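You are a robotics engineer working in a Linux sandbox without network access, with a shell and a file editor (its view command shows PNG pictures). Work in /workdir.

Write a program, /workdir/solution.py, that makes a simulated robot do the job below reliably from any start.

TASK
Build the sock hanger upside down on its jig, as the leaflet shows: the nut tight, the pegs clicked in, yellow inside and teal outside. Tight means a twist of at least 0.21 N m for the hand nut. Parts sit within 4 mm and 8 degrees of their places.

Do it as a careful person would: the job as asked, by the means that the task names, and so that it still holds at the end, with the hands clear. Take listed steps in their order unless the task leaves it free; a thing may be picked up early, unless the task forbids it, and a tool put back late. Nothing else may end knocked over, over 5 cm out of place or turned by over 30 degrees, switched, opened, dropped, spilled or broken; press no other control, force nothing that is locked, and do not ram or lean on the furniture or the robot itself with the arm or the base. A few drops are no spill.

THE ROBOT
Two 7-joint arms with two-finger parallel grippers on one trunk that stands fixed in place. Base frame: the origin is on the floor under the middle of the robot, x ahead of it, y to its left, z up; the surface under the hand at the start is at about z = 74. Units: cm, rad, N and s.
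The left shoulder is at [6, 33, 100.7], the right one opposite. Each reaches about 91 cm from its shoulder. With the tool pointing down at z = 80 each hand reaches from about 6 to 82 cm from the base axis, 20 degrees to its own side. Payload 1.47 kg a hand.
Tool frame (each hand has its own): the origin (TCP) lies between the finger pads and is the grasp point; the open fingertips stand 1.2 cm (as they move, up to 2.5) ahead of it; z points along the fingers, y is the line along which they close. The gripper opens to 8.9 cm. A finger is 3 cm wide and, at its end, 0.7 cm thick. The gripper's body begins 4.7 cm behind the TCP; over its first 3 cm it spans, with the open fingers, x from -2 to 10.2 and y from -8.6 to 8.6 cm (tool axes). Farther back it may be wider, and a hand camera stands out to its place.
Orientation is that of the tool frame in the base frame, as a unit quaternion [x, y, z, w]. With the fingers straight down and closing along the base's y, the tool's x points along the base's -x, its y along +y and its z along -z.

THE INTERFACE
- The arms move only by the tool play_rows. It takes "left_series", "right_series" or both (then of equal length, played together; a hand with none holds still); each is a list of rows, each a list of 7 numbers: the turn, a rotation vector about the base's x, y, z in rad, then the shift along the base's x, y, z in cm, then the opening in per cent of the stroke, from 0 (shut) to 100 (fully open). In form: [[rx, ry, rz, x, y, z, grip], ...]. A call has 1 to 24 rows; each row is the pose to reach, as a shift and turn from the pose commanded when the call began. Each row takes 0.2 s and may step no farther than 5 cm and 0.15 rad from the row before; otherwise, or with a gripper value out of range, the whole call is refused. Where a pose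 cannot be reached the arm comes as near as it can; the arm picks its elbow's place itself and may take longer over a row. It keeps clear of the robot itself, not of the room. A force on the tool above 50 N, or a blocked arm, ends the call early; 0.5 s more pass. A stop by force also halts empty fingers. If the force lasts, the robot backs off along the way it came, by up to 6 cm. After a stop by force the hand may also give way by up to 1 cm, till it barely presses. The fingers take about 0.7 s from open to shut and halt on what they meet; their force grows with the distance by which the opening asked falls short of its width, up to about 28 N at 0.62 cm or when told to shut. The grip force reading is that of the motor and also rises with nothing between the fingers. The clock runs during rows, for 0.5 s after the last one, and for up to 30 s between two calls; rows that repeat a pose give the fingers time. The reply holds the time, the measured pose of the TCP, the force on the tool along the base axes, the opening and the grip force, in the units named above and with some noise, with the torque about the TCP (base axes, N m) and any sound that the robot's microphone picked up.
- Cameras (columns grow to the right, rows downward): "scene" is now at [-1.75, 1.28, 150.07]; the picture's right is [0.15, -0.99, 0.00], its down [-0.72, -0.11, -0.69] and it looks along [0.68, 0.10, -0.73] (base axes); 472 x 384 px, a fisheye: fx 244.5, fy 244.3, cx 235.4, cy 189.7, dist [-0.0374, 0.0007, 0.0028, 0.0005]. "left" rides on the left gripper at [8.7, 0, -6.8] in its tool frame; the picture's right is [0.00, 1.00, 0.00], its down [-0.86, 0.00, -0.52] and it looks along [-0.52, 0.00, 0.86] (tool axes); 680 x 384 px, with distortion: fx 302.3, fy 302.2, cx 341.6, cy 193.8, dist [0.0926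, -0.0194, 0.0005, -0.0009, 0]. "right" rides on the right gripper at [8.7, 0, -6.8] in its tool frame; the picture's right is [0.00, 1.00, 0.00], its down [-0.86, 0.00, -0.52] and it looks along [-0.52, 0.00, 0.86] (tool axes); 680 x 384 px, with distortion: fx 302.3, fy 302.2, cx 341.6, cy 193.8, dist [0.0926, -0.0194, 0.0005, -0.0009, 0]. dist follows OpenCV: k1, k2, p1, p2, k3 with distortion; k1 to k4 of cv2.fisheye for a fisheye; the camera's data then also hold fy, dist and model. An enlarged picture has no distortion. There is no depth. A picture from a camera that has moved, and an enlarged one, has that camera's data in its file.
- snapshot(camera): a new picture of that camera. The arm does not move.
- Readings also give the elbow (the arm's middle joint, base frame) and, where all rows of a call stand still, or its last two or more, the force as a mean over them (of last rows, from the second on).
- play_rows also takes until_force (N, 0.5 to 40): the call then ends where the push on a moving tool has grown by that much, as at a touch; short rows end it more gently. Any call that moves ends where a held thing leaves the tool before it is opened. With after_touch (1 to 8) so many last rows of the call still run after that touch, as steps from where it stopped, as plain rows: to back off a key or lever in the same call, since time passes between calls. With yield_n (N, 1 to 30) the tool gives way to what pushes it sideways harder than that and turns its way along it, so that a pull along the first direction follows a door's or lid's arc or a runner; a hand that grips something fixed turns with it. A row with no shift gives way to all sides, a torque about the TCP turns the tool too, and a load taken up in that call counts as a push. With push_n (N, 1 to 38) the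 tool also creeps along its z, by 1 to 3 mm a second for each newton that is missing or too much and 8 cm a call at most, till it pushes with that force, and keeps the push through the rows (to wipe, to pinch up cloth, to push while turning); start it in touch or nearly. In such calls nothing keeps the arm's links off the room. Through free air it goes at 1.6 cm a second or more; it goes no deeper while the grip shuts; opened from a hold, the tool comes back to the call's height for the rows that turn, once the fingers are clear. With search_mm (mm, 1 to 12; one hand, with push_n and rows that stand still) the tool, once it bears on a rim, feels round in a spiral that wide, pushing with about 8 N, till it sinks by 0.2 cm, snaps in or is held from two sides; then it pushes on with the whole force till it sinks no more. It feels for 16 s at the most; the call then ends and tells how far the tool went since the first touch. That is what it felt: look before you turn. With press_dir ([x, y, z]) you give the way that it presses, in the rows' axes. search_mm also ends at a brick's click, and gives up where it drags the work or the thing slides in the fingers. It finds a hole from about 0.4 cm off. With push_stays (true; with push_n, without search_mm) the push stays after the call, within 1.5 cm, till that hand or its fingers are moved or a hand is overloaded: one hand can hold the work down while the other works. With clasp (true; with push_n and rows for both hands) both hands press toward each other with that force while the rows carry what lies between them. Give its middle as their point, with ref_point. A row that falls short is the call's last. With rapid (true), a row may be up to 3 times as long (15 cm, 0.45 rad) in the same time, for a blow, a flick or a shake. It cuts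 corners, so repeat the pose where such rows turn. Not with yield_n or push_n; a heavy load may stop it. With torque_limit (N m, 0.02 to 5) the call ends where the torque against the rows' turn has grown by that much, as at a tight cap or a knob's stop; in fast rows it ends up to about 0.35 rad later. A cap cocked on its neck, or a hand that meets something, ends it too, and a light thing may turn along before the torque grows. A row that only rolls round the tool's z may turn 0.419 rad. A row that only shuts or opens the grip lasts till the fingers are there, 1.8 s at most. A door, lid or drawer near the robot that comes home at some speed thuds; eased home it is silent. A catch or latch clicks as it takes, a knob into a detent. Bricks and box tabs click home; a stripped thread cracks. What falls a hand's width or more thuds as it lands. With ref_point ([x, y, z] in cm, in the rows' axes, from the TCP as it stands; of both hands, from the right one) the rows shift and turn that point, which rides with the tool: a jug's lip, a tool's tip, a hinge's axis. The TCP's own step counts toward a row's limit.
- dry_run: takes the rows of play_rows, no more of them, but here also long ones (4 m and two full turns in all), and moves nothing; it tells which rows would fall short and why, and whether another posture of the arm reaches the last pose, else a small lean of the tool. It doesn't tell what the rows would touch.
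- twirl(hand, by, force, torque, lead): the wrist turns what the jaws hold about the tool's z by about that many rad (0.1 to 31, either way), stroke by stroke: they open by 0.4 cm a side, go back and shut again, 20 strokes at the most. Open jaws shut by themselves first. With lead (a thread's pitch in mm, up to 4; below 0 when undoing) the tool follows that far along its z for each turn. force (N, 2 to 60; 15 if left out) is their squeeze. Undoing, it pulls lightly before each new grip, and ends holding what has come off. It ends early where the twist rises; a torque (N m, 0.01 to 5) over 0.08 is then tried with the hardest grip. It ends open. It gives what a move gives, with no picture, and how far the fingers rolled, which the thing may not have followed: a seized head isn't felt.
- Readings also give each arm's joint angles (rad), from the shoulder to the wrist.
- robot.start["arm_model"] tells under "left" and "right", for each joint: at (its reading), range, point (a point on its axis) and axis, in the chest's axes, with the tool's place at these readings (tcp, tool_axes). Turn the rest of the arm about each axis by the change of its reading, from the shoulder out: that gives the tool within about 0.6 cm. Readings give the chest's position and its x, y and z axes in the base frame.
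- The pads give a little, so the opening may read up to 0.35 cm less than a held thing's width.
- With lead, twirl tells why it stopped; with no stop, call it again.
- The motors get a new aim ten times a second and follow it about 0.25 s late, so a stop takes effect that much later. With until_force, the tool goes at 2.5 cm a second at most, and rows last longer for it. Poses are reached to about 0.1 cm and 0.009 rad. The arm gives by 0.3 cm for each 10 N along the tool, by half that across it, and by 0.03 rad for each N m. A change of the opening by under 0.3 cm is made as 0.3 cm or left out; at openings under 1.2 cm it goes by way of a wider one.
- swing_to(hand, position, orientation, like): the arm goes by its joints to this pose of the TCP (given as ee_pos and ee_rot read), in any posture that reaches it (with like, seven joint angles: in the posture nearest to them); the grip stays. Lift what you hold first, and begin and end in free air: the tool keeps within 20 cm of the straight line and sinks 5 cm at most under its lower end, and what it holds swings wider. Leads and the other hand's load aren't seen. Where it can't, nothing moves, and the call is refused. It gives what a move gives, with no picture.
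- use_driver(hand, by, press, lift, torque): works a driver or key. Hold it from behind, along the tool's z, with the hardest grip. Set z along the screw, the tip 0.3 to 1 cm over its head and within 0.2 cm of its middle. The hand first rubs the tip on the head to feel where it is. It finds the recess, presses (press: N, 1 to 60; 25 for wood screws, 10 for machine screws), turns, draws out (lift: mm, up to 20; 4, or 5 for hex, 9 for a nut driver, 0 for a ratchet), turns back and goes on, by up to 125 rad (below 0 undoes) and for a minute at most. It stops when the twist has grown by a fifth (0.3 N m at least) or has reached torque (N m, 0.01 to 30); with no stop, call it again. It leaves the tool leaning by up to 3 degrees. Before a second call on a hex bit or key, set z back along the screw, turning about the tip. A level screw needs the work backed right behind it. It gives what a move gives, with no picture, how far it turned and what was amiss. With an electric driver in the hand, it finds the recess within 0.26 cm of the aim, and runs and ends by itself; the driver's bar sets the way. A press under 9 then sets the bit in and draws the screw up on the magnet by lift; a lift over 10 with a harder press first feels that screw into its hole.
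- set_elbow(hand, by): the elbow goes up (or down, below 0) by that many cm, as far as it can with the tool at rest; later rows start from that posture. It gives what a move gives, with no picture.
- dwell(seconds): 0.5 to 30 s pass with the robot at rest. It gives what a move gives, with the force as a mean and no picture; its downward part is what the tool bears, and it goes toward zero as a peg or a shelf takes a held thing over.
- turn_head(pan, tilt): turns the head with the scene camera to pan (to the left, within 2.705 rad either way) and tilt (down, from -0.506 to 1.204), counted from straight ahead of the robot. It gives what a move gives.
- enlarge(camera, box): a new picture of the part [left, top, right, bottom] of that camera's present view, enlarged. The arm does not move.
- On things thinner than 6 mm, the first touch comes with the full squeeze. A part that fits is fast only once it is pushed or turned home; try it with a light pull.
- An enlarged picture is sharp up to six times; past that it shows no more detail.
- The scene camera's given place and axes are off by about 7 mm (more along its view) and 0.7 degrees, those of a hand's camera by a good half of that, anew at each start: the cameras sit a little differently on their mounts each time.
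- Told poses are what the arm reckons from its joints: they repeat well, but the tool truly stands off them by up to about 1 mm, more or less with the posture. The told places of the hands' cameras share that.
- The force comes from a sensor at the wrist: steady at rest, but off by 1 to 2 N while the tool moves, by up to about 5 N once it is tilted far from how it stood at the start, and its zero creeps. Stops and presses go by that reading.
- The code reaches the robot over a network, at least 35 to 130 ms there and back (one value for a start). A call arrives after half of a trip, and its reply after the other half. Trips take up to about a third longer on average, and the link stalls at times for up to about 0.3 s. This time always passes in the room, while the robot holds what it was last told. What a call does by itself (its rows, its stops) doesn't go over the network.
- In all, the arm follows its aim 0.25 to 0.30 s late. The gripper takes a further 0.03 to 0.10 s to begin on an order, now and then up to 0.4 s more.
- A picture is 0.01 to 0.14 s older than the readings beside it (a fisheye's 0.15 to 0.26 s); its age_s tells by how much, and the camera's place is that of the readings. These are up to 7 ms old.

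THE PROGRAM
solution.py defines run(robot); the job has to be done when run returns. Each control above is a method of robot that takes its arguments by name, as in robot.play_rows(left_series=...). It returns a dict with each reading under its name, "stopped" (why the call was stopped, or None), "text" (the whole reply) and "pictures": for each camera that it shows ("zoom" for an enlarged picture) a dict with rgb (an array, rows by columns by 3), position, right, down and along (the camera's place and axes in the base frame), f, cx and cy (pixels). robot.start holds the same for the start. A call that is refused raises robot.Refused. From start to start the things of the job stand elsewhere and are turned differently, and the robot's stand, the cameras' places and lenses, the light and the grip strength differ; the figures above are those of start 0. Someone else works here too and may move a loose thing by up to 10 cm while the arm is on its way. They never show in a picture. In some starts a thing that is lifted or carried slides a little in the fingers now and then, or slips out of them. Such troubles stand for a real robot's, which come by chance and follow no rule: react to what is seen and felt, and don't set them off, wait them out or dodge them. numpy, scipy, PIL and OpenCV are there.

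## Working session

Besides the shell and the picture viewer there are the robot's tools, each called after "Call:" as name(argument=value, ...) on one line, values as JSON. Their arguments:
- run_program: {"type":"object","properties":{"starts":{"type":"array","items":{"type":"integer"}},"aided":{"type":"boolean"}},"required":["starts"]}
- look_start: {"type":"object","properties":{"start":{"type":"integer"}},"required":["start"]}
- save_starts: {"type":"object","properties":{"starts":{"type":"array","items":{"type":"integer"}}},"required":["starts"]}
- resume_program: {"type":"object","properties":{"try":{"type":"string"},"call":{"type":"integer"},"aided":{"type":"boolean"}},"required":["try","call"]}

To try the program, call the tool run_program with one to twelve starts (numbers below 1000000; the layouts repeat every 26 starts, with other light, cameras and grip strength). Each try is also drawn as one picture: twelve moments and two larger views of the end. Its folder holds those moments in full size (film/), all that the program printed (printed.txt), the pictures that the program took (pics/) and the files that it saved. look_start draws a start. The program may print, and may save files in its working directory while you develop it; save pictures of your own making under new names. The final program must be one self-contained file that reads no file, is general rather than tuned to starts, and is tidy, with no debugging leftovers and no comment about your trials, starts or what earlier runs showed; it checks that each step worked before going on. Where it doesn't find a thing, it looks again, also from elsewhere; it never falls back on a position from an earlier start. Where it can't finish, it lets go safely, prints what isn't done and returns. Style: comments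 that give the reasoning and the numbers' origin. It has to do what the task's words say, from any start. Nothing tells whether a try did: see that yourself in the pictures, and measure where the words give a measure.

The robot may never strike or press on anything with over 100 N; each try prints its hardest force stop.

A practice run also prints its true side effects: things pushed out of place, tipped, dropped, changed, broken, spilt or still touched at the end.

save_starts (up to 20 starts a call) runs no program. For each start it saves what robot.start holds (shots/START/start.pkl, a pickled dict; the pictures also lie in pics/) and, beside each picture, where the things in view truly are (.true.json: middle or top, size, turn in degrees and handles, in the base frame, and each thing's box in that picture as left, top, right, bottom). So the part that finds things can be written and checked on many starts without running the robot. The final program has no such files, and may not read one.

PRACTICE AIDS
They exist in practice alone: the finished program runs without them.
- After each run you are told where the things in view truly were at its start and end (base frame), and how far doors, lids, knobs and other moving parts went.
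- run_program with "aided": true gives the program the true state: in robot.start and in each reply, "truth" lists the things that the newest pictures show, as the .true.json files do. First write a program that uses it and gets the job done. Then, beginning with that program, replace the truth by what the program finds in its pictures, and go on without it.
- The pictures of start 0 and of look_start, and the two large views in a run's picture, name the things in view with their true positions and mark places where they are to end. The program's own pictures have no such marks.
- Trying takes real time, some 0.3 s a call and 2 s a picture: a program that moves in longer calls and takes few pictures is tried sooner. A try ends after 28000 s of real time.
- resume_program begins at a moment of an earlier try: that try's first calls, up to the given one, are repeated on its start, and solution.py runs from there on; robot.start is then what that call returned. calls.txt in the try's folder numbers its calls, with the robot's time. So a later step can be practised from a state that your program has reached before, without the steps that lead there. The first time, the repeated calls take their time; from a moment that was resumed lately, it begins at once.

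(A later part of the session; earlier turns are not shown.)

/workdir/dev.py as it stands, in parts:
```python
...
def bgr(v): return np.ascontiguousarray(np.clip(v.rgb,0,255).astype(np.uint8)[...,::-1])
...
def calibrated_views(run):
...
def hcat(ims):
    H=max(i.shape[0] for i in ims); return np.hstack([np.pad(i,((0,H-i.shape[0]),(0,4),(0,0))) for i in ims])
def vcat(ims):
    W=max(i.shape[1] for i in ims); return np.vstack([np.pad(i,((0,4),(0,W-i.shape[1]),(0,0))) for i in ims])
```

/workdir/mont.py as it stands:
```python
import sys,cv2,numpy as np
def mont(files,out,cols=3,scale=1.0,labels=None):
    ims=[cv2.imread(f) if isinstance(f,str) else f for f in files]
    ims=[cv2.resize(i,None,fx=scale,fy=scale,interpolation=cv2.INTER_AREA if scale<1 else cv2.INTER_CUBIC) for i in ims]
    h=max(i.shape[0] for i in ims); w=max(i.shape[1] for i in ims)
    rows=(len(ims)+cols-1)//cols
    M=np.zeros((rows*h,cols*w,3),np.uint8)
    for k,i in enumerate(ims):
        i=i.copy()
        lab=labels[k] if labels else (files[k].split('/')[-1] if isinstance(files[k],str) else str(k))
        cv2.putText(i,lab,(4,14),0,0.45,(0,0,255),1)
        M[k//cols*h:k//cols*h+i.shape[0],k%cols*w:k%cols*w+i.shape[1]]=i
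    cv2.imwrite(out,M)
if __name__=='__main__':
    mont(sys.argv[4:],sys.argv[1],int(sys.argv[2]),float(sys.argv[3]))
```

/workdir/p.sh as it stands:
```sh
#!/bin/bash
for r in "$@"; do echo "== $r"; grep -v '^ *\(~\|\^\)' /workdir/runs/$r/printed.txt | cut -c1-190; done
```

```bash
cd /workdir && ./p.sh 023_start18 | grep -v "  push" 
```

```text
== 023_start18
jig right [61.09  3.9  81.67] [0.86 1.  ]
heading 31.5 [-0.16 -0.43 -0.35]
jig left [60.96  3.94 81.69] [0.89 1.  ]
heading 29.5 [-0.06  0.39  0.34]
leaflet [-1.32 -0.98] [88.2  3.9] 2.4 [0.91 0.57 0.78]
@ 16 bar cpu 2
pick bar left [70.29 37.56 74.7 ] -135.4 lean 0.00 open 2.9 cost 0.0 seat 0 t 40.0
 hold [-0.07 -0.   -0.03] [ 0.001 -0.006 -0.004] [0.62 1.   1.   1.  ] True 1.21
 aim [ 0.   -0.05 -0.03] [-0.006  0.005 -0.004] hub [60.99  3.93] 29.5 sag 0.03
 down -0.01 [-0.3  0.1  0.6] None
 after True [60.97  3.94] 29.5 sag 0.03 swing [0. 0. 0. 0. 0. 0.]
@ 32 bar cpu 3
pick bar left [82.5  37.08 74.7 ] 54.7 lean 0.60 open 2.9 cost 0.9 seat 5 t 68.4
 hold [ 0.07  0.   -0.06] [ 0.001 -0.007 -0.001] [1.   0.94 1.  ] True 1.21
 aim [-0.09 -0.04 -0.18] [-0.002 -0.005 -0.006] hub [60.94  3.91] 29.6 sag 0.01
 down 0.64 [0.1 0.9 3.1] None
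 search 0.23 [-0.3, 0.11, -0.32] : it sank and bears again, or is held from two sides; the comm
 after True [60.84  3.92] 28.6 sag 0.19 swing [ 0.1  0.   0.   0.   0.  -0.1]
@ 48 bar cpu 3
pick bar left [77.8  23.05 74.7 ] -111.9 lean 0.30 open 2.9 cost 0.4 seat 3 t 96.8
 hold [-0.08  0.01  0.19] [ 0.001  0.011 -0.003] [0.88 1.   1.  ] True 1.21
 aim [-0.59  2.4   0.03] [-0.005  0.017 -0.384] hub [61.05  3.82] 7.0 sag 0.02
 hold [-0.01  0.    0.02] [-0.002 -0.007  0.002] [0.92 1.   1.  ] True 1.21
 aim [ 0.33  3.55 -0.06] [ 0.001 -0.005 -0.513] hub [60.89  3.85] -22.7 sag -0.07
 hold [-0.    0.01 -0.  ] [-0.     0.003 -0.002] [0.84 1.   1.  ] True 1.21
 aim [1.78 2.52 0.06] [ 0.004  0.001 -0.446] hub [60.89  3.9 ] -47.9 sag -0.03
 hold [-0.01  0.    0.02] [-0.001 -0.007 -0.001] [0.81 1.   0.95] True 1.21
 aim [2.4  1.38 0.  ] [-0.002 -0.    -0.399] hub [60.91  3.92] -70.8 sag -0.01
 hold [ 0.01 -0.   -0.02] [-0.001  0.005  0.001] [0.81 1.   1.  ] True 1.21
 aim [ 0.04  0.06 -0.04] [-0.     0.001  0.005] hub [60.94  3.93] -70.8 sag 0.00
 down 1.18 [-0.8  0.4  1.5] None
 search 0.07 [-0.4, -0.13, -1.08] : it sank and bears again, or is held from two sides; the comm
 after True [60.95  3.87] -69.2 sag 0.03 swing [ 0.2  0.   0.   0.   0.  -0. ]
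@ 75 bar cpu 4
pick bar left [65.29 22.08 74.7 ] 2.9 lean 0.15 open 2.9 cost 1.2 seat None t 137.1
 hold [-0.    0.   -0.06] [-0.001  0.012  0.004] [0.77 0.5  0.29] False 1.21
 aim [ 0.04 -0.01 -0.05] [-0.015  0.006  0.006] hub [60.95  3.87] -69.2 sag 0.03
 down -0.05 [-0.4  0.3  1.2] None
@ 90 bar cpu 5
pick bar left [63.03 16.   82.38] 81.0 lean 0.15 open 2.9 cost 0.2 seat 1 t 156.6
 hold [ 0.01  0.   -0.06] [ 0.    -0.    -0.001] [0.91 1.   1.   1.  ] True 1.21
 aim [-0.62 -2.03 -0.21] [-0.002 -0.001 -0.301] hub [60.98  3.86] -86.2 sag -0.03
 hold [-0. -0. -0.] [-0.     0.002 -0.   ] [0.88 1.   1.   1.  ] True 1.21
 aim [-1.45 -1.94  0.03] [ 0.005  0.005 -0.339] hub [60.94  3.85] -105.3 sag 0.00
 hold [-0.  0. -0.] [-0.001  0.     0.   ] [0.94 1.   1.   1.  ] True 1.21
 aim [ 1.6   2.32 -0.03] [0.002 0.001 0.379] hub [60.92  3.88] -83.6 sag -0.00
 hold [-0.   -0.    0.01] [-0.    -0.003 -0.   ] [0.97 1.   1.   1.  ] True 1.21
 aim [-1.43 -2.21  0.04] [ 0.    -0.006 -0.371] hub [60.97  3.82] -104.8 sag 0.02
 hold [-0.  0.  0.] [-0.     0.001 -0.   ] [0.91 1.   1.   1.  ] True 1.21
 aim [ 1.38  2.02 -0.02] [0.002 0.005 0.336] hub [60.93  3.87] -85.6 sag 0.00
Trouble: the bar does not go on
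 hold [ 0.   -0.01 -0.  ] [-0.001 -0.001  0.001] [0.97 1.   1.   1.  ] True 1.21
 aim [-0.02  0.08 -0.04] [0.001 0.01  0.004] hub [60.93  3.87] -85.6 sag 0.00
 down 0.07 [-0.6  0.5  1.2] None
@ 120 bar cpu 7
pick bar left [55.72 -7.22 82.38] -115.4 lean 0.00 open 2.9 cost 0.0 seat 2 t 198.7
 hold [ 0.   0.  -0.1] [ 0.    -0.014 -0.001] [0.65 0.92 0.94] True 1.21
 aim [-1.44  1.71 -0.13] [-0.012  0.011  0.294] hub [60.98  3.91] -68.5 sag 0.05
 hold [-0.   -0.   -0.01] [0.    0.001 0.   ] [0.87 1.   1.  ] True 1.21
 aim [ 0.09 -0.21  0.05] [ 0.002  0.008 -0.022] hub [60.87  3.81] -69.6 sag 0.08
 down 1.34 [-0.4  0.3  0.8] None
 search 1.25 [-0.07, -0.05, -0.06] 
 hold [-0.01  0.   -0.  ] [ 0.     0.012 -0.001] [0.87 0.96 1.   1.  ] True 1.21
 aim [ 0.05  0.08 -0.04] [ 0.012 -0.002  0.006] hub [60.93  3.88] -69.3 sag 0.05
 down 1.39 [-0.5  0.2  0.8] None
 search 1.25 [0.23, 0.08, -0.12] 
 hold [ 0.    0.   -0.03] [0.    0.022 0.002] [0.88 1.   1.   1.  ] True 1.21
 aim [0.05 0.06 0.  ] [ 0.016 -0.015  0.007] hub [60.98  3.88] -68.8 sag 0.01
 down 1.44 [-0.4  0.   0.4] None
 search 1.34 [0.17, -0.19, -0.06] 
 hold [-0.01  0.   -0.01] [ 0.     0.019 -0.002] [0.91 1.   1.   1.  ] True 1.21
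 aim [-0.11  0.11  0.  ] [ 0.013 -0.013 -0.008] hub [60.97  3.95] -68.6 sag 0.01
 down 1.41 [-0.3  0.1  0.7] None
 search 1.29 [-0.08, -0.15, -0.12] 
Trouble: the bar does not go on
 hold [ 0.01  0.   -0.04] [0.001 0.031 0.001] [0.82 0.92 1.   1.  ] True 1.21
 aim [ 0.04 -0.02 -0.04] [0.033 0.001 0.002] hub [60.97  3.95] -68.6 sag 0.01
 down 0.06 [-0.5 -0.1  0.7] None
@ 165 bar cpu 8
pick bar left [68.59  8.49 82.38] 30.9 lean 0.00 open 2.9 cost 0.0 seat 2 t 318.3
 hold [-0.   -0.   -0.04] [-0.002 -0.006 -0.002] [0.91 1.   1.   1.  ] True 1.21
 aim [-0.06 -0.04 -0.07] [-0.006  0.    -0.001] hub [60.97  3.92] -68.8 sag 0.04
 down 1.11 [-0.6 -0.1  0.5] None
 search -0.00 [-0.15, 0.34, -1.1] : it sank and bears again, or is held from two sides; the comm
 after True [61.01  3.97] -67.6 sag 0.01 swing [ 0.2  0.   0.  -0.1  0.  -0. ]
@ 180 bar cpu 9
pick bar left [68.84 -0.35 82.38] -28.4 lean 0.15 open 2.9 cost 0.2 seat 1 t 343.1
 hold [-0.04  0.01 -0.04] [ 0.    -0.004 -0.003] [0.94 1.   1.   1.  ] True 1.21
 aim [ 0.03 -0.13  0.09] [ 0.002  0.    -0.009] hub [60.95  3.91] -67.9 sag 0.10
 down 1.02 [-0.4  0.3  1.2] None
 search -0.09 [-0.05, 0.29, -1.1] : it sank and bears again, or is held from two sides; the comm
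 after True [61.01  3.88] -66.7 sag -0.08 swing [ 0.2  0.1 -0.5 -0.   0.   0. ]
@ 195 bar cpu 10
pick bar left [62.86 16.18 82.38] 81.4 lean 0.00 open 2.9 cost 0.0 seat 4 t 368.1
 hold [-0.    0.   -0.08] [-0.001 -0.007 -0.004] [0.84 1.   0.88 0.89] True 1.21
 aim [-0.34  0.31 -0.19] [ 0.002 -0.007 -0.069] hub [60.69  3.7 ] -70.2 sag -0.20
 down 1.31 [-0.6 -0.1  0.9] None
 search 0.26 [-0.08, -0.19, -1.02] : it sank and bears again, or is held from two sides; the comm
 hold [ 0.01  0.   -0.  ] [-0.001 -0.003  0.001] [0.75 1.   0.56] True 1.21
 aim [-0.04  0.03 -0.03] [-0.001 -0.004 -0.002] hub [60.67  3.72] -70.3 sag -0.21
 down 1.32 [-0.8 -0.1  0.6] None
 search 0.26 [-0.01, -0.23, -1.04] : it sank and bears again, or is held from two sides; the comm
 hold [-0.  0.  0.] [-0.001 -0.005  0.   ] [0.74 1.   0.62] True 1.21
 aim [-0.   -0.01 -0.  ] [0.004 0.001 0.002] hub [60.67  3.72] -70.2 sag -0.23
 down 1.34 [-0.6 -0.1  1. ] None
 search 0.28 [0.01, -0.2, -1.03] : it sank and bears again, or is held from two sides; the comm
 hold [-0. -0.  0.] [-0.001  0.     0.001] [0.74 1.   0.56] True 1.21
 aim [-0.   -0.03  0.04] [0.001 0.001 0.002] hub [60.69  3.7 ] -70.2 sag -0.23
 down 1.37 [-0.6  0.1  0.4] None
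 search 0.27 [0.0, -0.25, -1.06] : it sank and bears again, or is held from two sides; the comm
 hold [-0.  0.  0.] [-0.    -0.003 -0.   ] [0.74 1.   0.69] True 1.21
 aim [0.01 0.21 0.04] [-0.001  0.002  0.008] hub [60.65  3.86] -70.0 sag -0.21
 down 1.30 [-0.8  0.3  1.1] None
 search 0.22 [-0.21, -0.26, -1.04] : it sank and bears again, or is held from two sides; the comm
 after True [60.86  3.65] -69.4 sag -0.19 swing [ 0.2  0.1 -0.6 -0.3  0.1 -0.1]
@ 234 disc cpu 11
pick disc right [ 76.06 -23.96  74.8 ] 0.0 lean 0.15 open 4.7 cost 0.2 seat 0 t 445.5
 hold [-0.06 -0.   -0.02] [ 0.001  0.009 -0.   ] [0.98 1.  ] True 2.88
 hold2 [-0.07 -0.   -0.  ] [ 0.001  0.006 -0.   ] [0.98 1.  ]
 aim [0.25 0.32 0.05] [0.005 0.004 0.031] hub [61.09  4.03] -67.4 sag 0.07
 down -0.08 [-0.5  0.2  0.3] None
 after True [61.12  4.06] -67.5 sag 0.07 swing [ 0.2  0.2 -0.6 -1.1  0.1 -0.1]
@ 252 nut cpu 12
pick nut right [ 59.68 -35.86  74.7 ] 0.0 lean 0.00 open 5.0 cost 0.0 seat 0 t 467.8
 hold [-0.01 -0.    0.05] [ 0.     0.038 -0.   ] [1.   0.71] True 3.25
 hold2 [ 0.05 -0.    0.01] [-0.     0.004 -0.   ] [1.   0.71]
 aim [ 0.01 -0.03  0.01] [-0.001 -0.002  0.005] hub [61.11  4.  ] -67.1 sag 0.04
 down 1.29 [-0.7 -0.2  0.4] None
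 stroke 4.5 z 88.62 [-1.3 -0.5  0.4] [0.08, -0.19, 0.01] 3.32 2.37 
 stroke 9.0 z 88.52 [-1.1 -0.1  0.1] [-0.02, -0.11, 0.03] 3.32 2.37 
 stroke 13.5 z 88.36 [-1.5  0.2 -0.3] [-0.08, -0.13, 0.03] 3.29 2.38 
 stroke 18.0 z 88.33 [-1.7  2.6 -0.9] [0.01, -0.03, 0.03] 3.25 2.4 
 stroke 22.5 z 88.08 [-1.7 -0.2 -0.6] [-0.01, 0.06, 0.04] 3.16 2.38 
 stroke 26.1 z 87.88 [-1.6  0.5 -0.3] [-0.03, -0.19, -0.02] 3.19 1.56 d): the torque grew by the amount asked; t
 twist 0.0 0.0 5.322 None
 twist 0.01 0.0 5.235 None
 twist 0.01 0.0 5.163 None
 twist 0.01 0.0 5.08 None
 twist 0.02 0.0 4.996 None
 twist 0.02 0.0 4.918 None
 stroke 30.7 z 87.78 [-1.4 -0.4 -0.1] [-0.04, -0.1, 0.02] 3.32 2.39 
 stroke 35.2 z 87.64 [-3.3 -0.8  2.4] [-0.05, -0.14, 0.04] 3.25 2.39 
 stroke 37.4 z 87.57 [-1.7  0.3 -0.3] [-0.03, -0.16, -0.01] 3.19 0.29 d): the torque grew by the amount asked; t
 twist 0.1 0.0 5.326 None
 twist 0.16 0.0 5.244 None
 twist 0.18 0.0 5.168 None
 twist 0.26 0.0 5.09 None
 twist 0.21 0.0 5.057 None
 twist 0.21 0.0 4.986 None
 twist 0.22 0.0 4.923 None
 twist 0.2 0.0 4.858 None
 twist 0.14 0.0 4.785 None
 twist 0.19 0.0 4.71 None
 twist 0.31 0.0 4.634 None
 after True [61.    3.87] -69.6 sag -0.01 swing [ 0.2  0.3 -0.6 -1.1  0.1 -0.1]
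@ 343 yellow peg cpu 13
pick yellow peg right [ 53.26 -16.01  78.35] -113.9 lean 0.45 open 2.9 cost 0.7 seat 2 t 639.7
 hold [ 0.06 -0.    0.05] [ 0.001 -0.021  0.   ] [0.92] False 1.21
 hold2 [ 0.02 -0.    0.  ] [ 0.001 -0.003  0.   ] [0.86]
 socket [0.02 0.27 0.  ] [0.85 1.  ]
 aim [ 0.02 -0.03 -0.03] [-0.002 -0.007  0.017] hub [61.02  3.91] -68.7 sag -0.02
 down 0.70 [-0.8  0.6  0. ] None
 after True [61.    3.92] -69.5 sag -0.03 swing [ 0.   0.1  0.2 -0.  -0.1 -0.2]
@ 373 yellow peg cpu 14
pick yellow peg right [ 57.14 -17.73  78.35] -114.3 lean 0.45 open 2.9 cost 0.7 seat 1 t 680.4
 hold [-0.09 -0.   -0.06] [ 0.004 -0.014  0.006] [1.] True 1.21
 hold2 [-0.15 -0.   -0.  ] [ 0.001 -0.001  0.004] [1.]
 socket [0.07 0.   0.  ] [1. 1.]
 aim [-0.15 -0.66 -0.07] [-0.     0.004 -0.065] hub [61.06  3.82] -73.6 sag -0.01
 down 0.79 [-0.7 -0.1  0.2] None
 search 0.27 [-0.8  -0.15  7.42] [0.06, 0.12, -0.28] 
 after False [60.99  3.84] -69.4 sag 0.03 swing [ 0.   0.1  0.2 -0.  -0.1 -0.2]
Trouble: the yellow peg did not stay on
@ 405 yellow peg cpu 15
pick yellow peg right [ 55.34 -21.82  78.35] -114.5 lean 0.45 open 2.9 cost 0.7 seat 1 t 743.0
 hold [-0.13 -0.01  0.05] [ 0.005 -0.015  0.002] [0.99] True 1.21
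 hold2 [-0.13 -0.01  0.01] [ 0.003 -0.005  0.   ] [0.99]
 socket [0.08 0.24 0.  ] [0.62 0.42]
 aim [-0.12  1.16  0.39] [0.002 0.004 0.063] hub [60.74  4.19] -66.2 sag -0.15
 hold [-0.02 -0.    0.05] [ 0.002 -0.007  0.006] [0.94] True 1.21
 hold2 [ 0.   -0.    0.02] [ 0.001 -0.004  0.004] [0.94]
 socket [-0.08 -0.15 -0.  ] [0.17 0.38]
 aim [ 0.25  0.15 -0.5 ] [-0.001  0.003  0.073] hub [61.02  3.84] -62.2 sag -0.02
 down 2.59 [-1.2 -0.6  0.9] None
 search 2.49 [-1.35 -0.82  7.96] [-0.21, 0.1, -0.03] 
Trouble: a peg sticks in its socket without a click
Not finished: a peg sticks in its socket without a click. Still to be fitted: 0 x bar, 0 x disc, 0 x nut, 5 x yellow peg, 6 x teal peg
```

```bash
cd /workdir && ./p.sh 023_start12 | grep -v "  push\|hold2\| aim" 
```

```text
== 023_start12
jig right [46.01 -0.98 81.63] [0.85 0.81]
heading 29.0 [-0.19 -0.26  0.29]
jig left [45.99 -0.93 81.7 ] [0.89 0.92]
heading 29.5 [-0.07  0.18  0.69]
leaflet [-0.79 -0.45] [61.2 -5.4] 8.6 [1.   0.69 1.  ]
@ 21 bar cpu 4
pick bar left [47.44 26.77 74.7 ] 89.8 lean 0.00 open 2.9 cost 0.0 seat 1 t 51.8
 hold [-0.01  0.    0.02] [-0.     0.002 -0.002] [0.86 1.   0.81] True 1.19
 down 0.05 [-0.1  0.3  0.4] None
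 after True [45.99 -0.99] 29.6 sag 0.01 swing [0. 0. 0. 0. 0. 0.]
@ 36 bar cpu 4
pick bar left [59.23 27.62 74.7 ] 154.1 lean 0.00 open 2.9 cost 0.0 seat 2 t 71.4
 hold [-0.01  0.    0.07] [-0.     0.001 -0.001] [1.   1.   0.82] True 1.19
 down 0.01 [0.  0.6 0.2] None
 after True [45.99 -1.01] 29.8 sag 0.03 swing [ 0. -0.  0.  0.  0.  0.]
@ 50 bar cpu 5
pick bar left [42.36 40.88 74.7 ] -126.0 lean 0.00 open 2.9 cost 0.0 seat 3 t 92.6
 hold [-0.   -0.    0.06] [ 0.001 -0.003 -0.001] [1. 1. 1.] True 1.19
 down 0.09 [-0.2  0.8  0.5] None
 after True [46.03 -1.01] 29.7 sag 0.02 swing [ 0. -0.  0.  0.  0.  0.]
@ 64 bar cpu 5
pick bar left [27.02 40.11 74.7 ] 93.2 lean 0.45 open 2.9 cost 0.7 seat 0 t 115.3
 hold [-0.02  0.   -0.02] [-0.    -0.001  0.001] [0.93 1.   1.  ] True 1.19
 down 0.04 [0.1 1.3 0.4] None
 after True [45.99 -0.98] 29.7 sag 0.03 swing [-0.2 -0.   0.1  0.   0.   0. ]
@ 78 bar cpu 6
pick bar left [55.16 19.11 74.7 ] 6.0 lean 0.00 open 2.9 cost 0.2 seat 5 t 151.3
 hold [-0.04 -0.    0.01] [-0.001 -0.005 -0.002] [1.   1.   0.87 1.  ] True 1.19
 down 0.02 [0.3 0.4 0.6] None
 after True [46.01 -0.99] 30.1 sag -0.00 swing [-0.4 -0.   0.1  0.   0.   0. ]
@ 96 bar cpu 15
pick bar right [32.24 16.64 74.7 ] -87.4 lean 0.00 open 2.9 cost 0.0 seat 4 t 198.9
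 hold [-0.05 -0.01  0.05] [-0.001  0.006 -0.005] [0.96 1.   0.47] True 1.19
 down 0.04 [-0.1 -0.4  0.8] None
 after True [46.07 -0.98] 29.9 sag -0.02 swing [-0.4 -0.   0.1 -0.   0.   0.1]
@ 123 disc cpu 19
pick disc right [ 45.46 -48.7   74.8 ] 0.0 lean 0.00 open 4.7 cost 0.0 seat 0 t 220.7
 hold [-0.04 -0.01 -0.07] [-0.002  0.014  0.001] [1. 1.] True 2.99
 down -0.03 [ 0.  -0.9  0.7] None
 after True [46.07 -0.99] 29.9 sag -0.00 swing [-0.7  0.   0.3 -0.  -0.   0.1]
@ 137 nut cpu 20
Trouble: the nut does not stay where it was seen
@ 175 nut cpu 24
Trouble: the nut does not stay where it was seen
@ 215 nut cpu 29
Trouble: the nut does not stay where it was seen
@ 255 nut cpu 33
Trouble: the nut does not stay where it was seen
@ 295 nut cpu 37
pick nut right [ 59.87 -30.34  74.7 ] -0.0 lean 0.00 open 5.0 cost 0.0 seat 0 t 442.3
 hold [-0.05  0.    0.05] [-0.002  0.029  0.   ] [0.95 1.  ] True 3.33
 down 1.26 [-0.1 -0.1  0.5] None
 stroke 4.5 z 88.60 [-0.3  0.1  0.4] [0.02, -0.05, 0.02] 3.23 2.34 
 stroke 9.0 z 88.41 [0.  0.5 0.6] [-0.05, -0.18, 0.01] 3.16 2.32 
 stroke 13.5 z 88.26 [-1.1 -0.2  0.4] [0.03, -0.07, 0.01] 3.2 2.33 
 stroke 18.0 z 88.19 [-0.8 -0.1  0.3] [0.0, -0.04, 0.01] 3.23 2.33 
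 stroke 22.5 z 87.97 [-0.6  0.4  0.5] [-0.02, -0.06, 0.03] 3.26 2.32 
 stroke 27.0 z 87.93 [-0.6 -0.9  0.4] [0.01, -0.01, 0.02] 3.33 2.33 
 stroke 31.5 z 87.77 [-2.2  0.   1.3] [-0.05, -0.02, 0.01] 3.26 2.34 
 stroke 36.0 z 87.47 [-0.9 -0.2  0.3] [-0.01, -0.08, 0.02] 3.23 2.32 
 stroke 37.5 z 87.52 [-0.1 -0.5  0.5] [0.03, 0.07, -0.02] 3.16 -0.55 d): the torque grew by the amount asked; t
 twist 0.02 -0.01 5.327 None
 twist 0.11 -0.01 5.248 None
 twist 0.2 -0.01 5.177 None
 twist 0.2 -0.01 5.095 None
 twist 0.17 -0.01 5.024 None
 twist 0.13 -0.01 4.943 None
 twist 0.32 -0.01 4.868 None
 after True [46.03 -0.99] 29.6 sag -0.00 swing [-0.5 -0.4  0.3 -0.   0.5  0. ]
@ 395 yellow peg cpu 41
pick yellow peg right [ 39.95 -18.75  78.35] -97.4 lean 0.00 open 2.9 cost 0.0 seat 4 t 600.0
 hold [-0.11 -0.    0.08] [-0.002 -0.017 -0.001] [1.] True 1.19
 socket [-0.02 -0.03 -0.  ] [1. 1.]
 down 0.70 [-0.9 -1.   1.8] None
 after True [45.95 -1.09] 27.1 sag 0.04 swing [-0.6 -0.5  0.2 -0.   0.2  0. ]
@ 415 yellow peg cpu 41
pick yellow peg right [ 35.79 -18.15  78.35] -97.5 lean 0.00 open 2.9 cost 0.0 seat 3 t 628.4
 hold [-0.06 -0.    0.06] [-0.003 -0.023 -0.001] [0.97] True 1.19
 socket [ 0.04 -0.02  0.  ] [0.96 1.  ]
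 down 0.80 [ 0.   0.2 -0.2] None
 after True [45.95 -1.1 ] 27.3 sag -0.03 swing [-0.5 -0.4  0.4 -0.1  0.2  0.1]
@ 434 yellow peg cpu 42
pick yellow peg right [ 35.19 -22.62  78.35] -97.4 lean 0.00 open 2.9 cost 0.0 seat 2 t 654.3
 hold [-0.18 -0.    0.05] [ 0.004 -0.015  0.001] [1.] True 1.19
 socket [ 0.03  0.04 -0.  ] [1. 1.]
 down 0.66 [-0.2  0.2  0.3] None
 after True [45.93 -1.04] 29.5 sag 0.01 swing [-0.3 -0.2  1.2  0.  -0.   0.1]
@ 455 yellow peg cpu 43
pick yellow peg right [ 39.35 -23.2   78.35] -97.4 lean 0.00 open 2.9 cost 0.0 seat 5 t 685.9
 hold [-0.1  -0.01  0.06] [ 0.006 -0.021  0.   ] [1.] True 1.19
 socket [ 0.03 -0.03 -0.  ] [1. 1.]
 down 0.60 [ 0.3 -0.2  0.1] None
 after True [45.93 -1.06] 29.1 sag -0.02 swing [-0.2 -0.1  1.3  0.1  0.1 -1.2]
@ 474 yellow peg cpu 44
pick yellow peg right [ 38.76 -27.66  78.35] -97.3 lean 0.00 open 2.9 cost 0.0 seat 1 t 713.8
 hold [-0.14 -0.    0.08] [ 0.003 -0.007 -0.   ] [0.97] True 1.19
 socket [0.01 0.01 0.  ] [1. 1.]
 down 0.67 [ 0.1 -0.2  0.1] None
 after True [46.   -1.09] 30.7 sag 0.03 swing [-0.8  0.5  1.2 -0.1  0.1 -0.9]
@ 496 yellow peg cpu 45
pick yellow peg right [ 34.61 -27.06  78.35] -97.4 lean 0.00 open 2.9 cost 0.0 seat 0 t 748.5
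 hold [-0.07 -0.    0.02] [-0.001 -0.011  0.   ] [1.] True 1.19
 socket [ 0.02  0.03 -0.  ] [0.88 1.  ]
 down 0.78 [ 0.4 -0.3  0.2] None
 after True [46.06 -1.1 ] 30.7 sag -0.03 swing [-0.4  0.6  1.5 -0.1  0.1 -1.3]
@ 520 teal peg cpu 46
pick teal peg right [ 48.32 -19.54  78.35] -97.4 lean 0.00 open 2.9 cost 0.0 seat 4 t 784.6
 hold [-0.26 -0.   -0.08] [ 0.003 -0.026  0.   ] [0.93] True 1.19
 socket [ 0.05  0.01 -0.  ] [1. 1.]
 down 0.54 [-0.1 -0.4 -0.3] None
 after True [45.97 -0.99] 31.4 sag -0.00 swing [-0.8  0.3  1.2  0.1 -0.1 -1.7]
@ 543 teal peg cpu 47
pick teal peg right [ 47.67 -24.26  78.35] -97.3 lean 0.00 open 2.9 cost 0.0 seat 0 t 816.9
 hold [-0.04 -0.01 -0.01] [ 0.007 -0.017 -0.001] [1.] True 1.19
 socket [-0.01  0.   -0.  ] [1. 1.]
 down 0.83 [ 0.1 -0.8  0.2] None
 after True [46.1  -1.07] 31.2 sag -0.08 swing [-0.9  0.3  1.2  0.1 -0.1 -1.7]
@ 571 teal peg cpu 48
pick teal peg right [ 47.07 -28.78  78.35] -97.4 lean 0.00 open 2.9 cost 0.0 seat 5 t 857.7
 hold [-0.05 -0.01 -0.02] [ 0.006 -0.012 -0.002] [1.] True 1.19
 socket [ 0.06  0.01 -0.  ] [1.   0.83]
 down 0.55 [-0.2 -0.7  0.7] None
 after True [45.88 -1.02] 31.6 sag 0.10 swing [-1.8  0.4  1.2  0.1 -0.1 -1.6]
@ 589 teal peg cpu 49
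pick teal peg right [ 42.86 -28.18  78.35] -97.6 lean 0.00 open 2.9 cost 0.0 seat 3 t 883.7
 hold [0.01 0.   0.09] [-0.004 -0.018  0.001] [0.97] True 1.19
 socket [ 0.07  0.   -0.  ] [1. 1.]
 down 0.78 [ 0.2 -0.7  0.5] None
 after True [45.95 -0.87] 31.4 sag 0.01 swing [-1.8  0.4  1.2  0.3 -0.3 -1.5]
@ 608 teal peg cpu 49
pick teal peg right [ 43.54 -23.74  78.35] -97.3 lean 0.00 open 2.9 cost 0.0 seat 2 t 913.3
 hold [-0.06 -0.01 -0.01] [ 0.005 -0.019 -0.002] [1.] True 1.19
 socket [-0.12  0.    0.  ] [1. 1.]
 down 0.84 [ 0.3 -0.8  0.5] None
 after True [46.08 -0.95] 33.6 sag -0.10 swing [-1.7  0.4  1.4  0.2 -0.2 -1.5]
@ 629 teal peg cpu 50
pick teal peg right [ 44.13 -19.2   78.35] -98.0 lean 0.15 open 2.9 cost 0.2 seat 1 t 944.0
 hold [ 0.05 -0.01 -0.05] [-0.002 -0.017 -0.   ] [1.] True 1.19
 socket [ 0. -0. -0.] [1. 1.]
 down 0.55 [ 0.1 -0.5  0.4] None
 after True [46.1  -1.02] 34.7 sag -0.12 swing [-1.2 -0.3  1.9  0.7  0.3 -1. ]
The sock hanger is built.
```

```bash
cd /workdir && ls runs/023_start18/pics | head -60 | tr '\n' ' '; cat > my/v1.py <<'EOF'
import sys; sys.path.insert(0,'/workdir')
from dev import *
L,V=calibrated_views('runs/023_start18')
ks=sorted(V); print(ks)
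sel=[k for k in ks if 50<k<70][:4]
cv2.imwrite('my/a.png',vcat([hcat([bgr(V[k]) for k in sel[:2]]),hcat([bgr(V[k]) for k in sel[2:4]])])); print(sel)
EOF
python3 my/v1.py
```

```text
000_left.json 000_left.png 000_right.json 000_right.png 000_scene.json 000_scene.png 005_scene.json 005_scene.png 009_right.json 009_right.png 011_right.json 011_right.png 018_left.json 018_left.png 020_left.json 020_left.png 024_left.json 024_left.png 034_left.json 034_left.png 040_left.json 040_left.png 044_left.json 044_left.png 053_left.json 053_left.png 060_left.json 060_left.png 063_left.json 063_left.png 071_left.json 071_left.png 075_left.json 075_left.png 078_left.json 078_left.png 082_left.json 082_left.png 085_left.json 085_left.png 093_left.json 093_left.png 095_left.json 095_left.png 105_left.json 105_left.png 110_left.json 110_left.png 113_left.json 113_left.png 121_left.json 121_left.png 124_left.json 124_left.png 127_left.json 127_left.png 131_left.json 131_left.png 134_left.json 134_left.png [4, 7, 9, 14, 16, 19, 27, 32, 35, 42, 48, 50, 57, 60, 63, 66, 69, 75, 77, 85, 90, 92, 99, 102, 105, 108, 111, 115, 120, 123, 131, 134, 140, 146, 152, 160, 165, 167, 174, 180, 182, 189, 195, 197, 204, 210, 216, 222, 228, 234, 240, 247, 252, 254, 261, 343, 346, 353, 373, 375, 382, 403, 405, 407, 414, 416]
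[57, 60, 63, 66]
```

View /workdir/my/a.png

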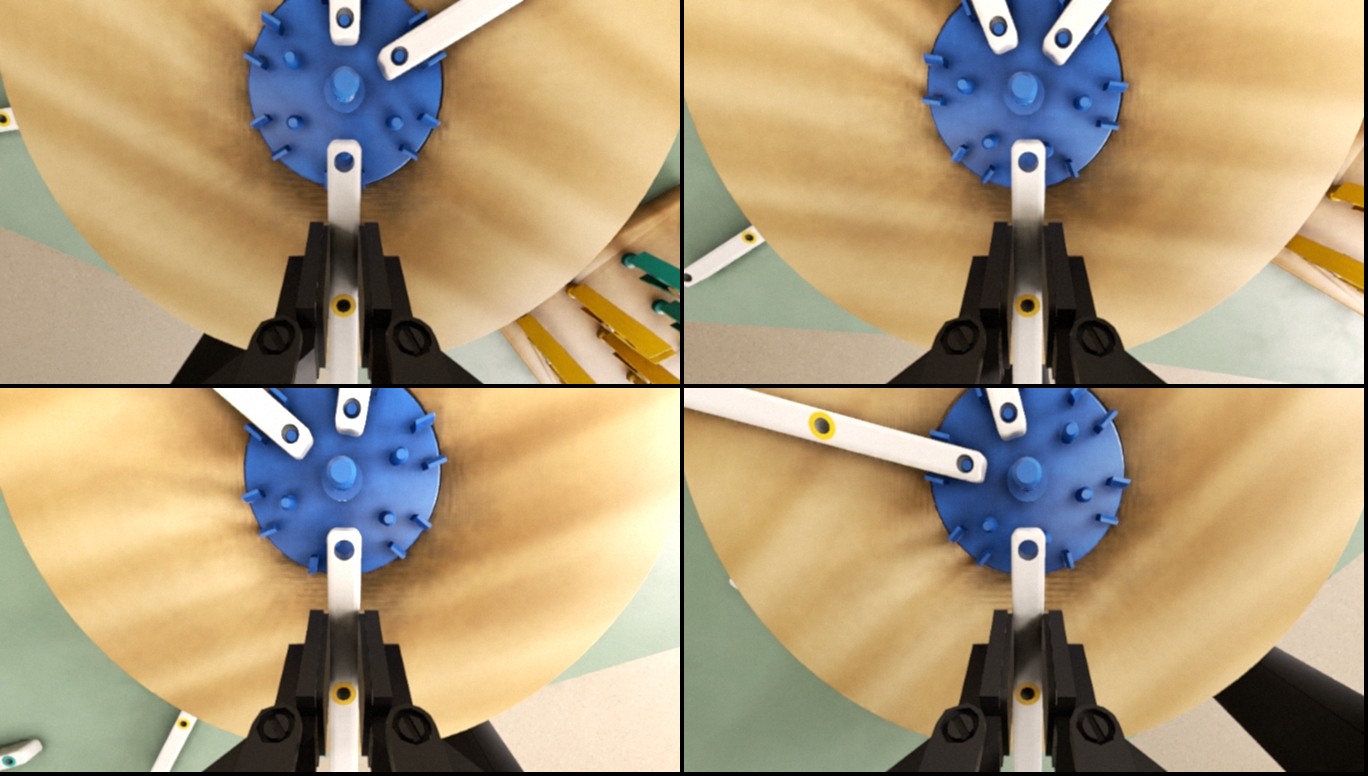

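```bash
cd /workdir && cat > my/v1.py <<'EOF'
import sys; sys.path.insert(0,'/workdir')
from dev import *
L,V=calibrated_views(sys.argv[1])
sel=list(map(int,sys.argv[2:]))
if not sel: print(sorted(V)); sys.exit()
ims=[cv2.putText(bgr(V[k]),str(k),(5,20),0,0.7,(0,0,255),2) for k in sel]
cv2.imwrite('my/a.png',vcat([hcat(ims[i:i+2]) for i in range(0,len(ims),2)]))
EOF
python3 my/v1.py runs/023_start18 353 373 382 403 405 414
```

```text
(no output)
```

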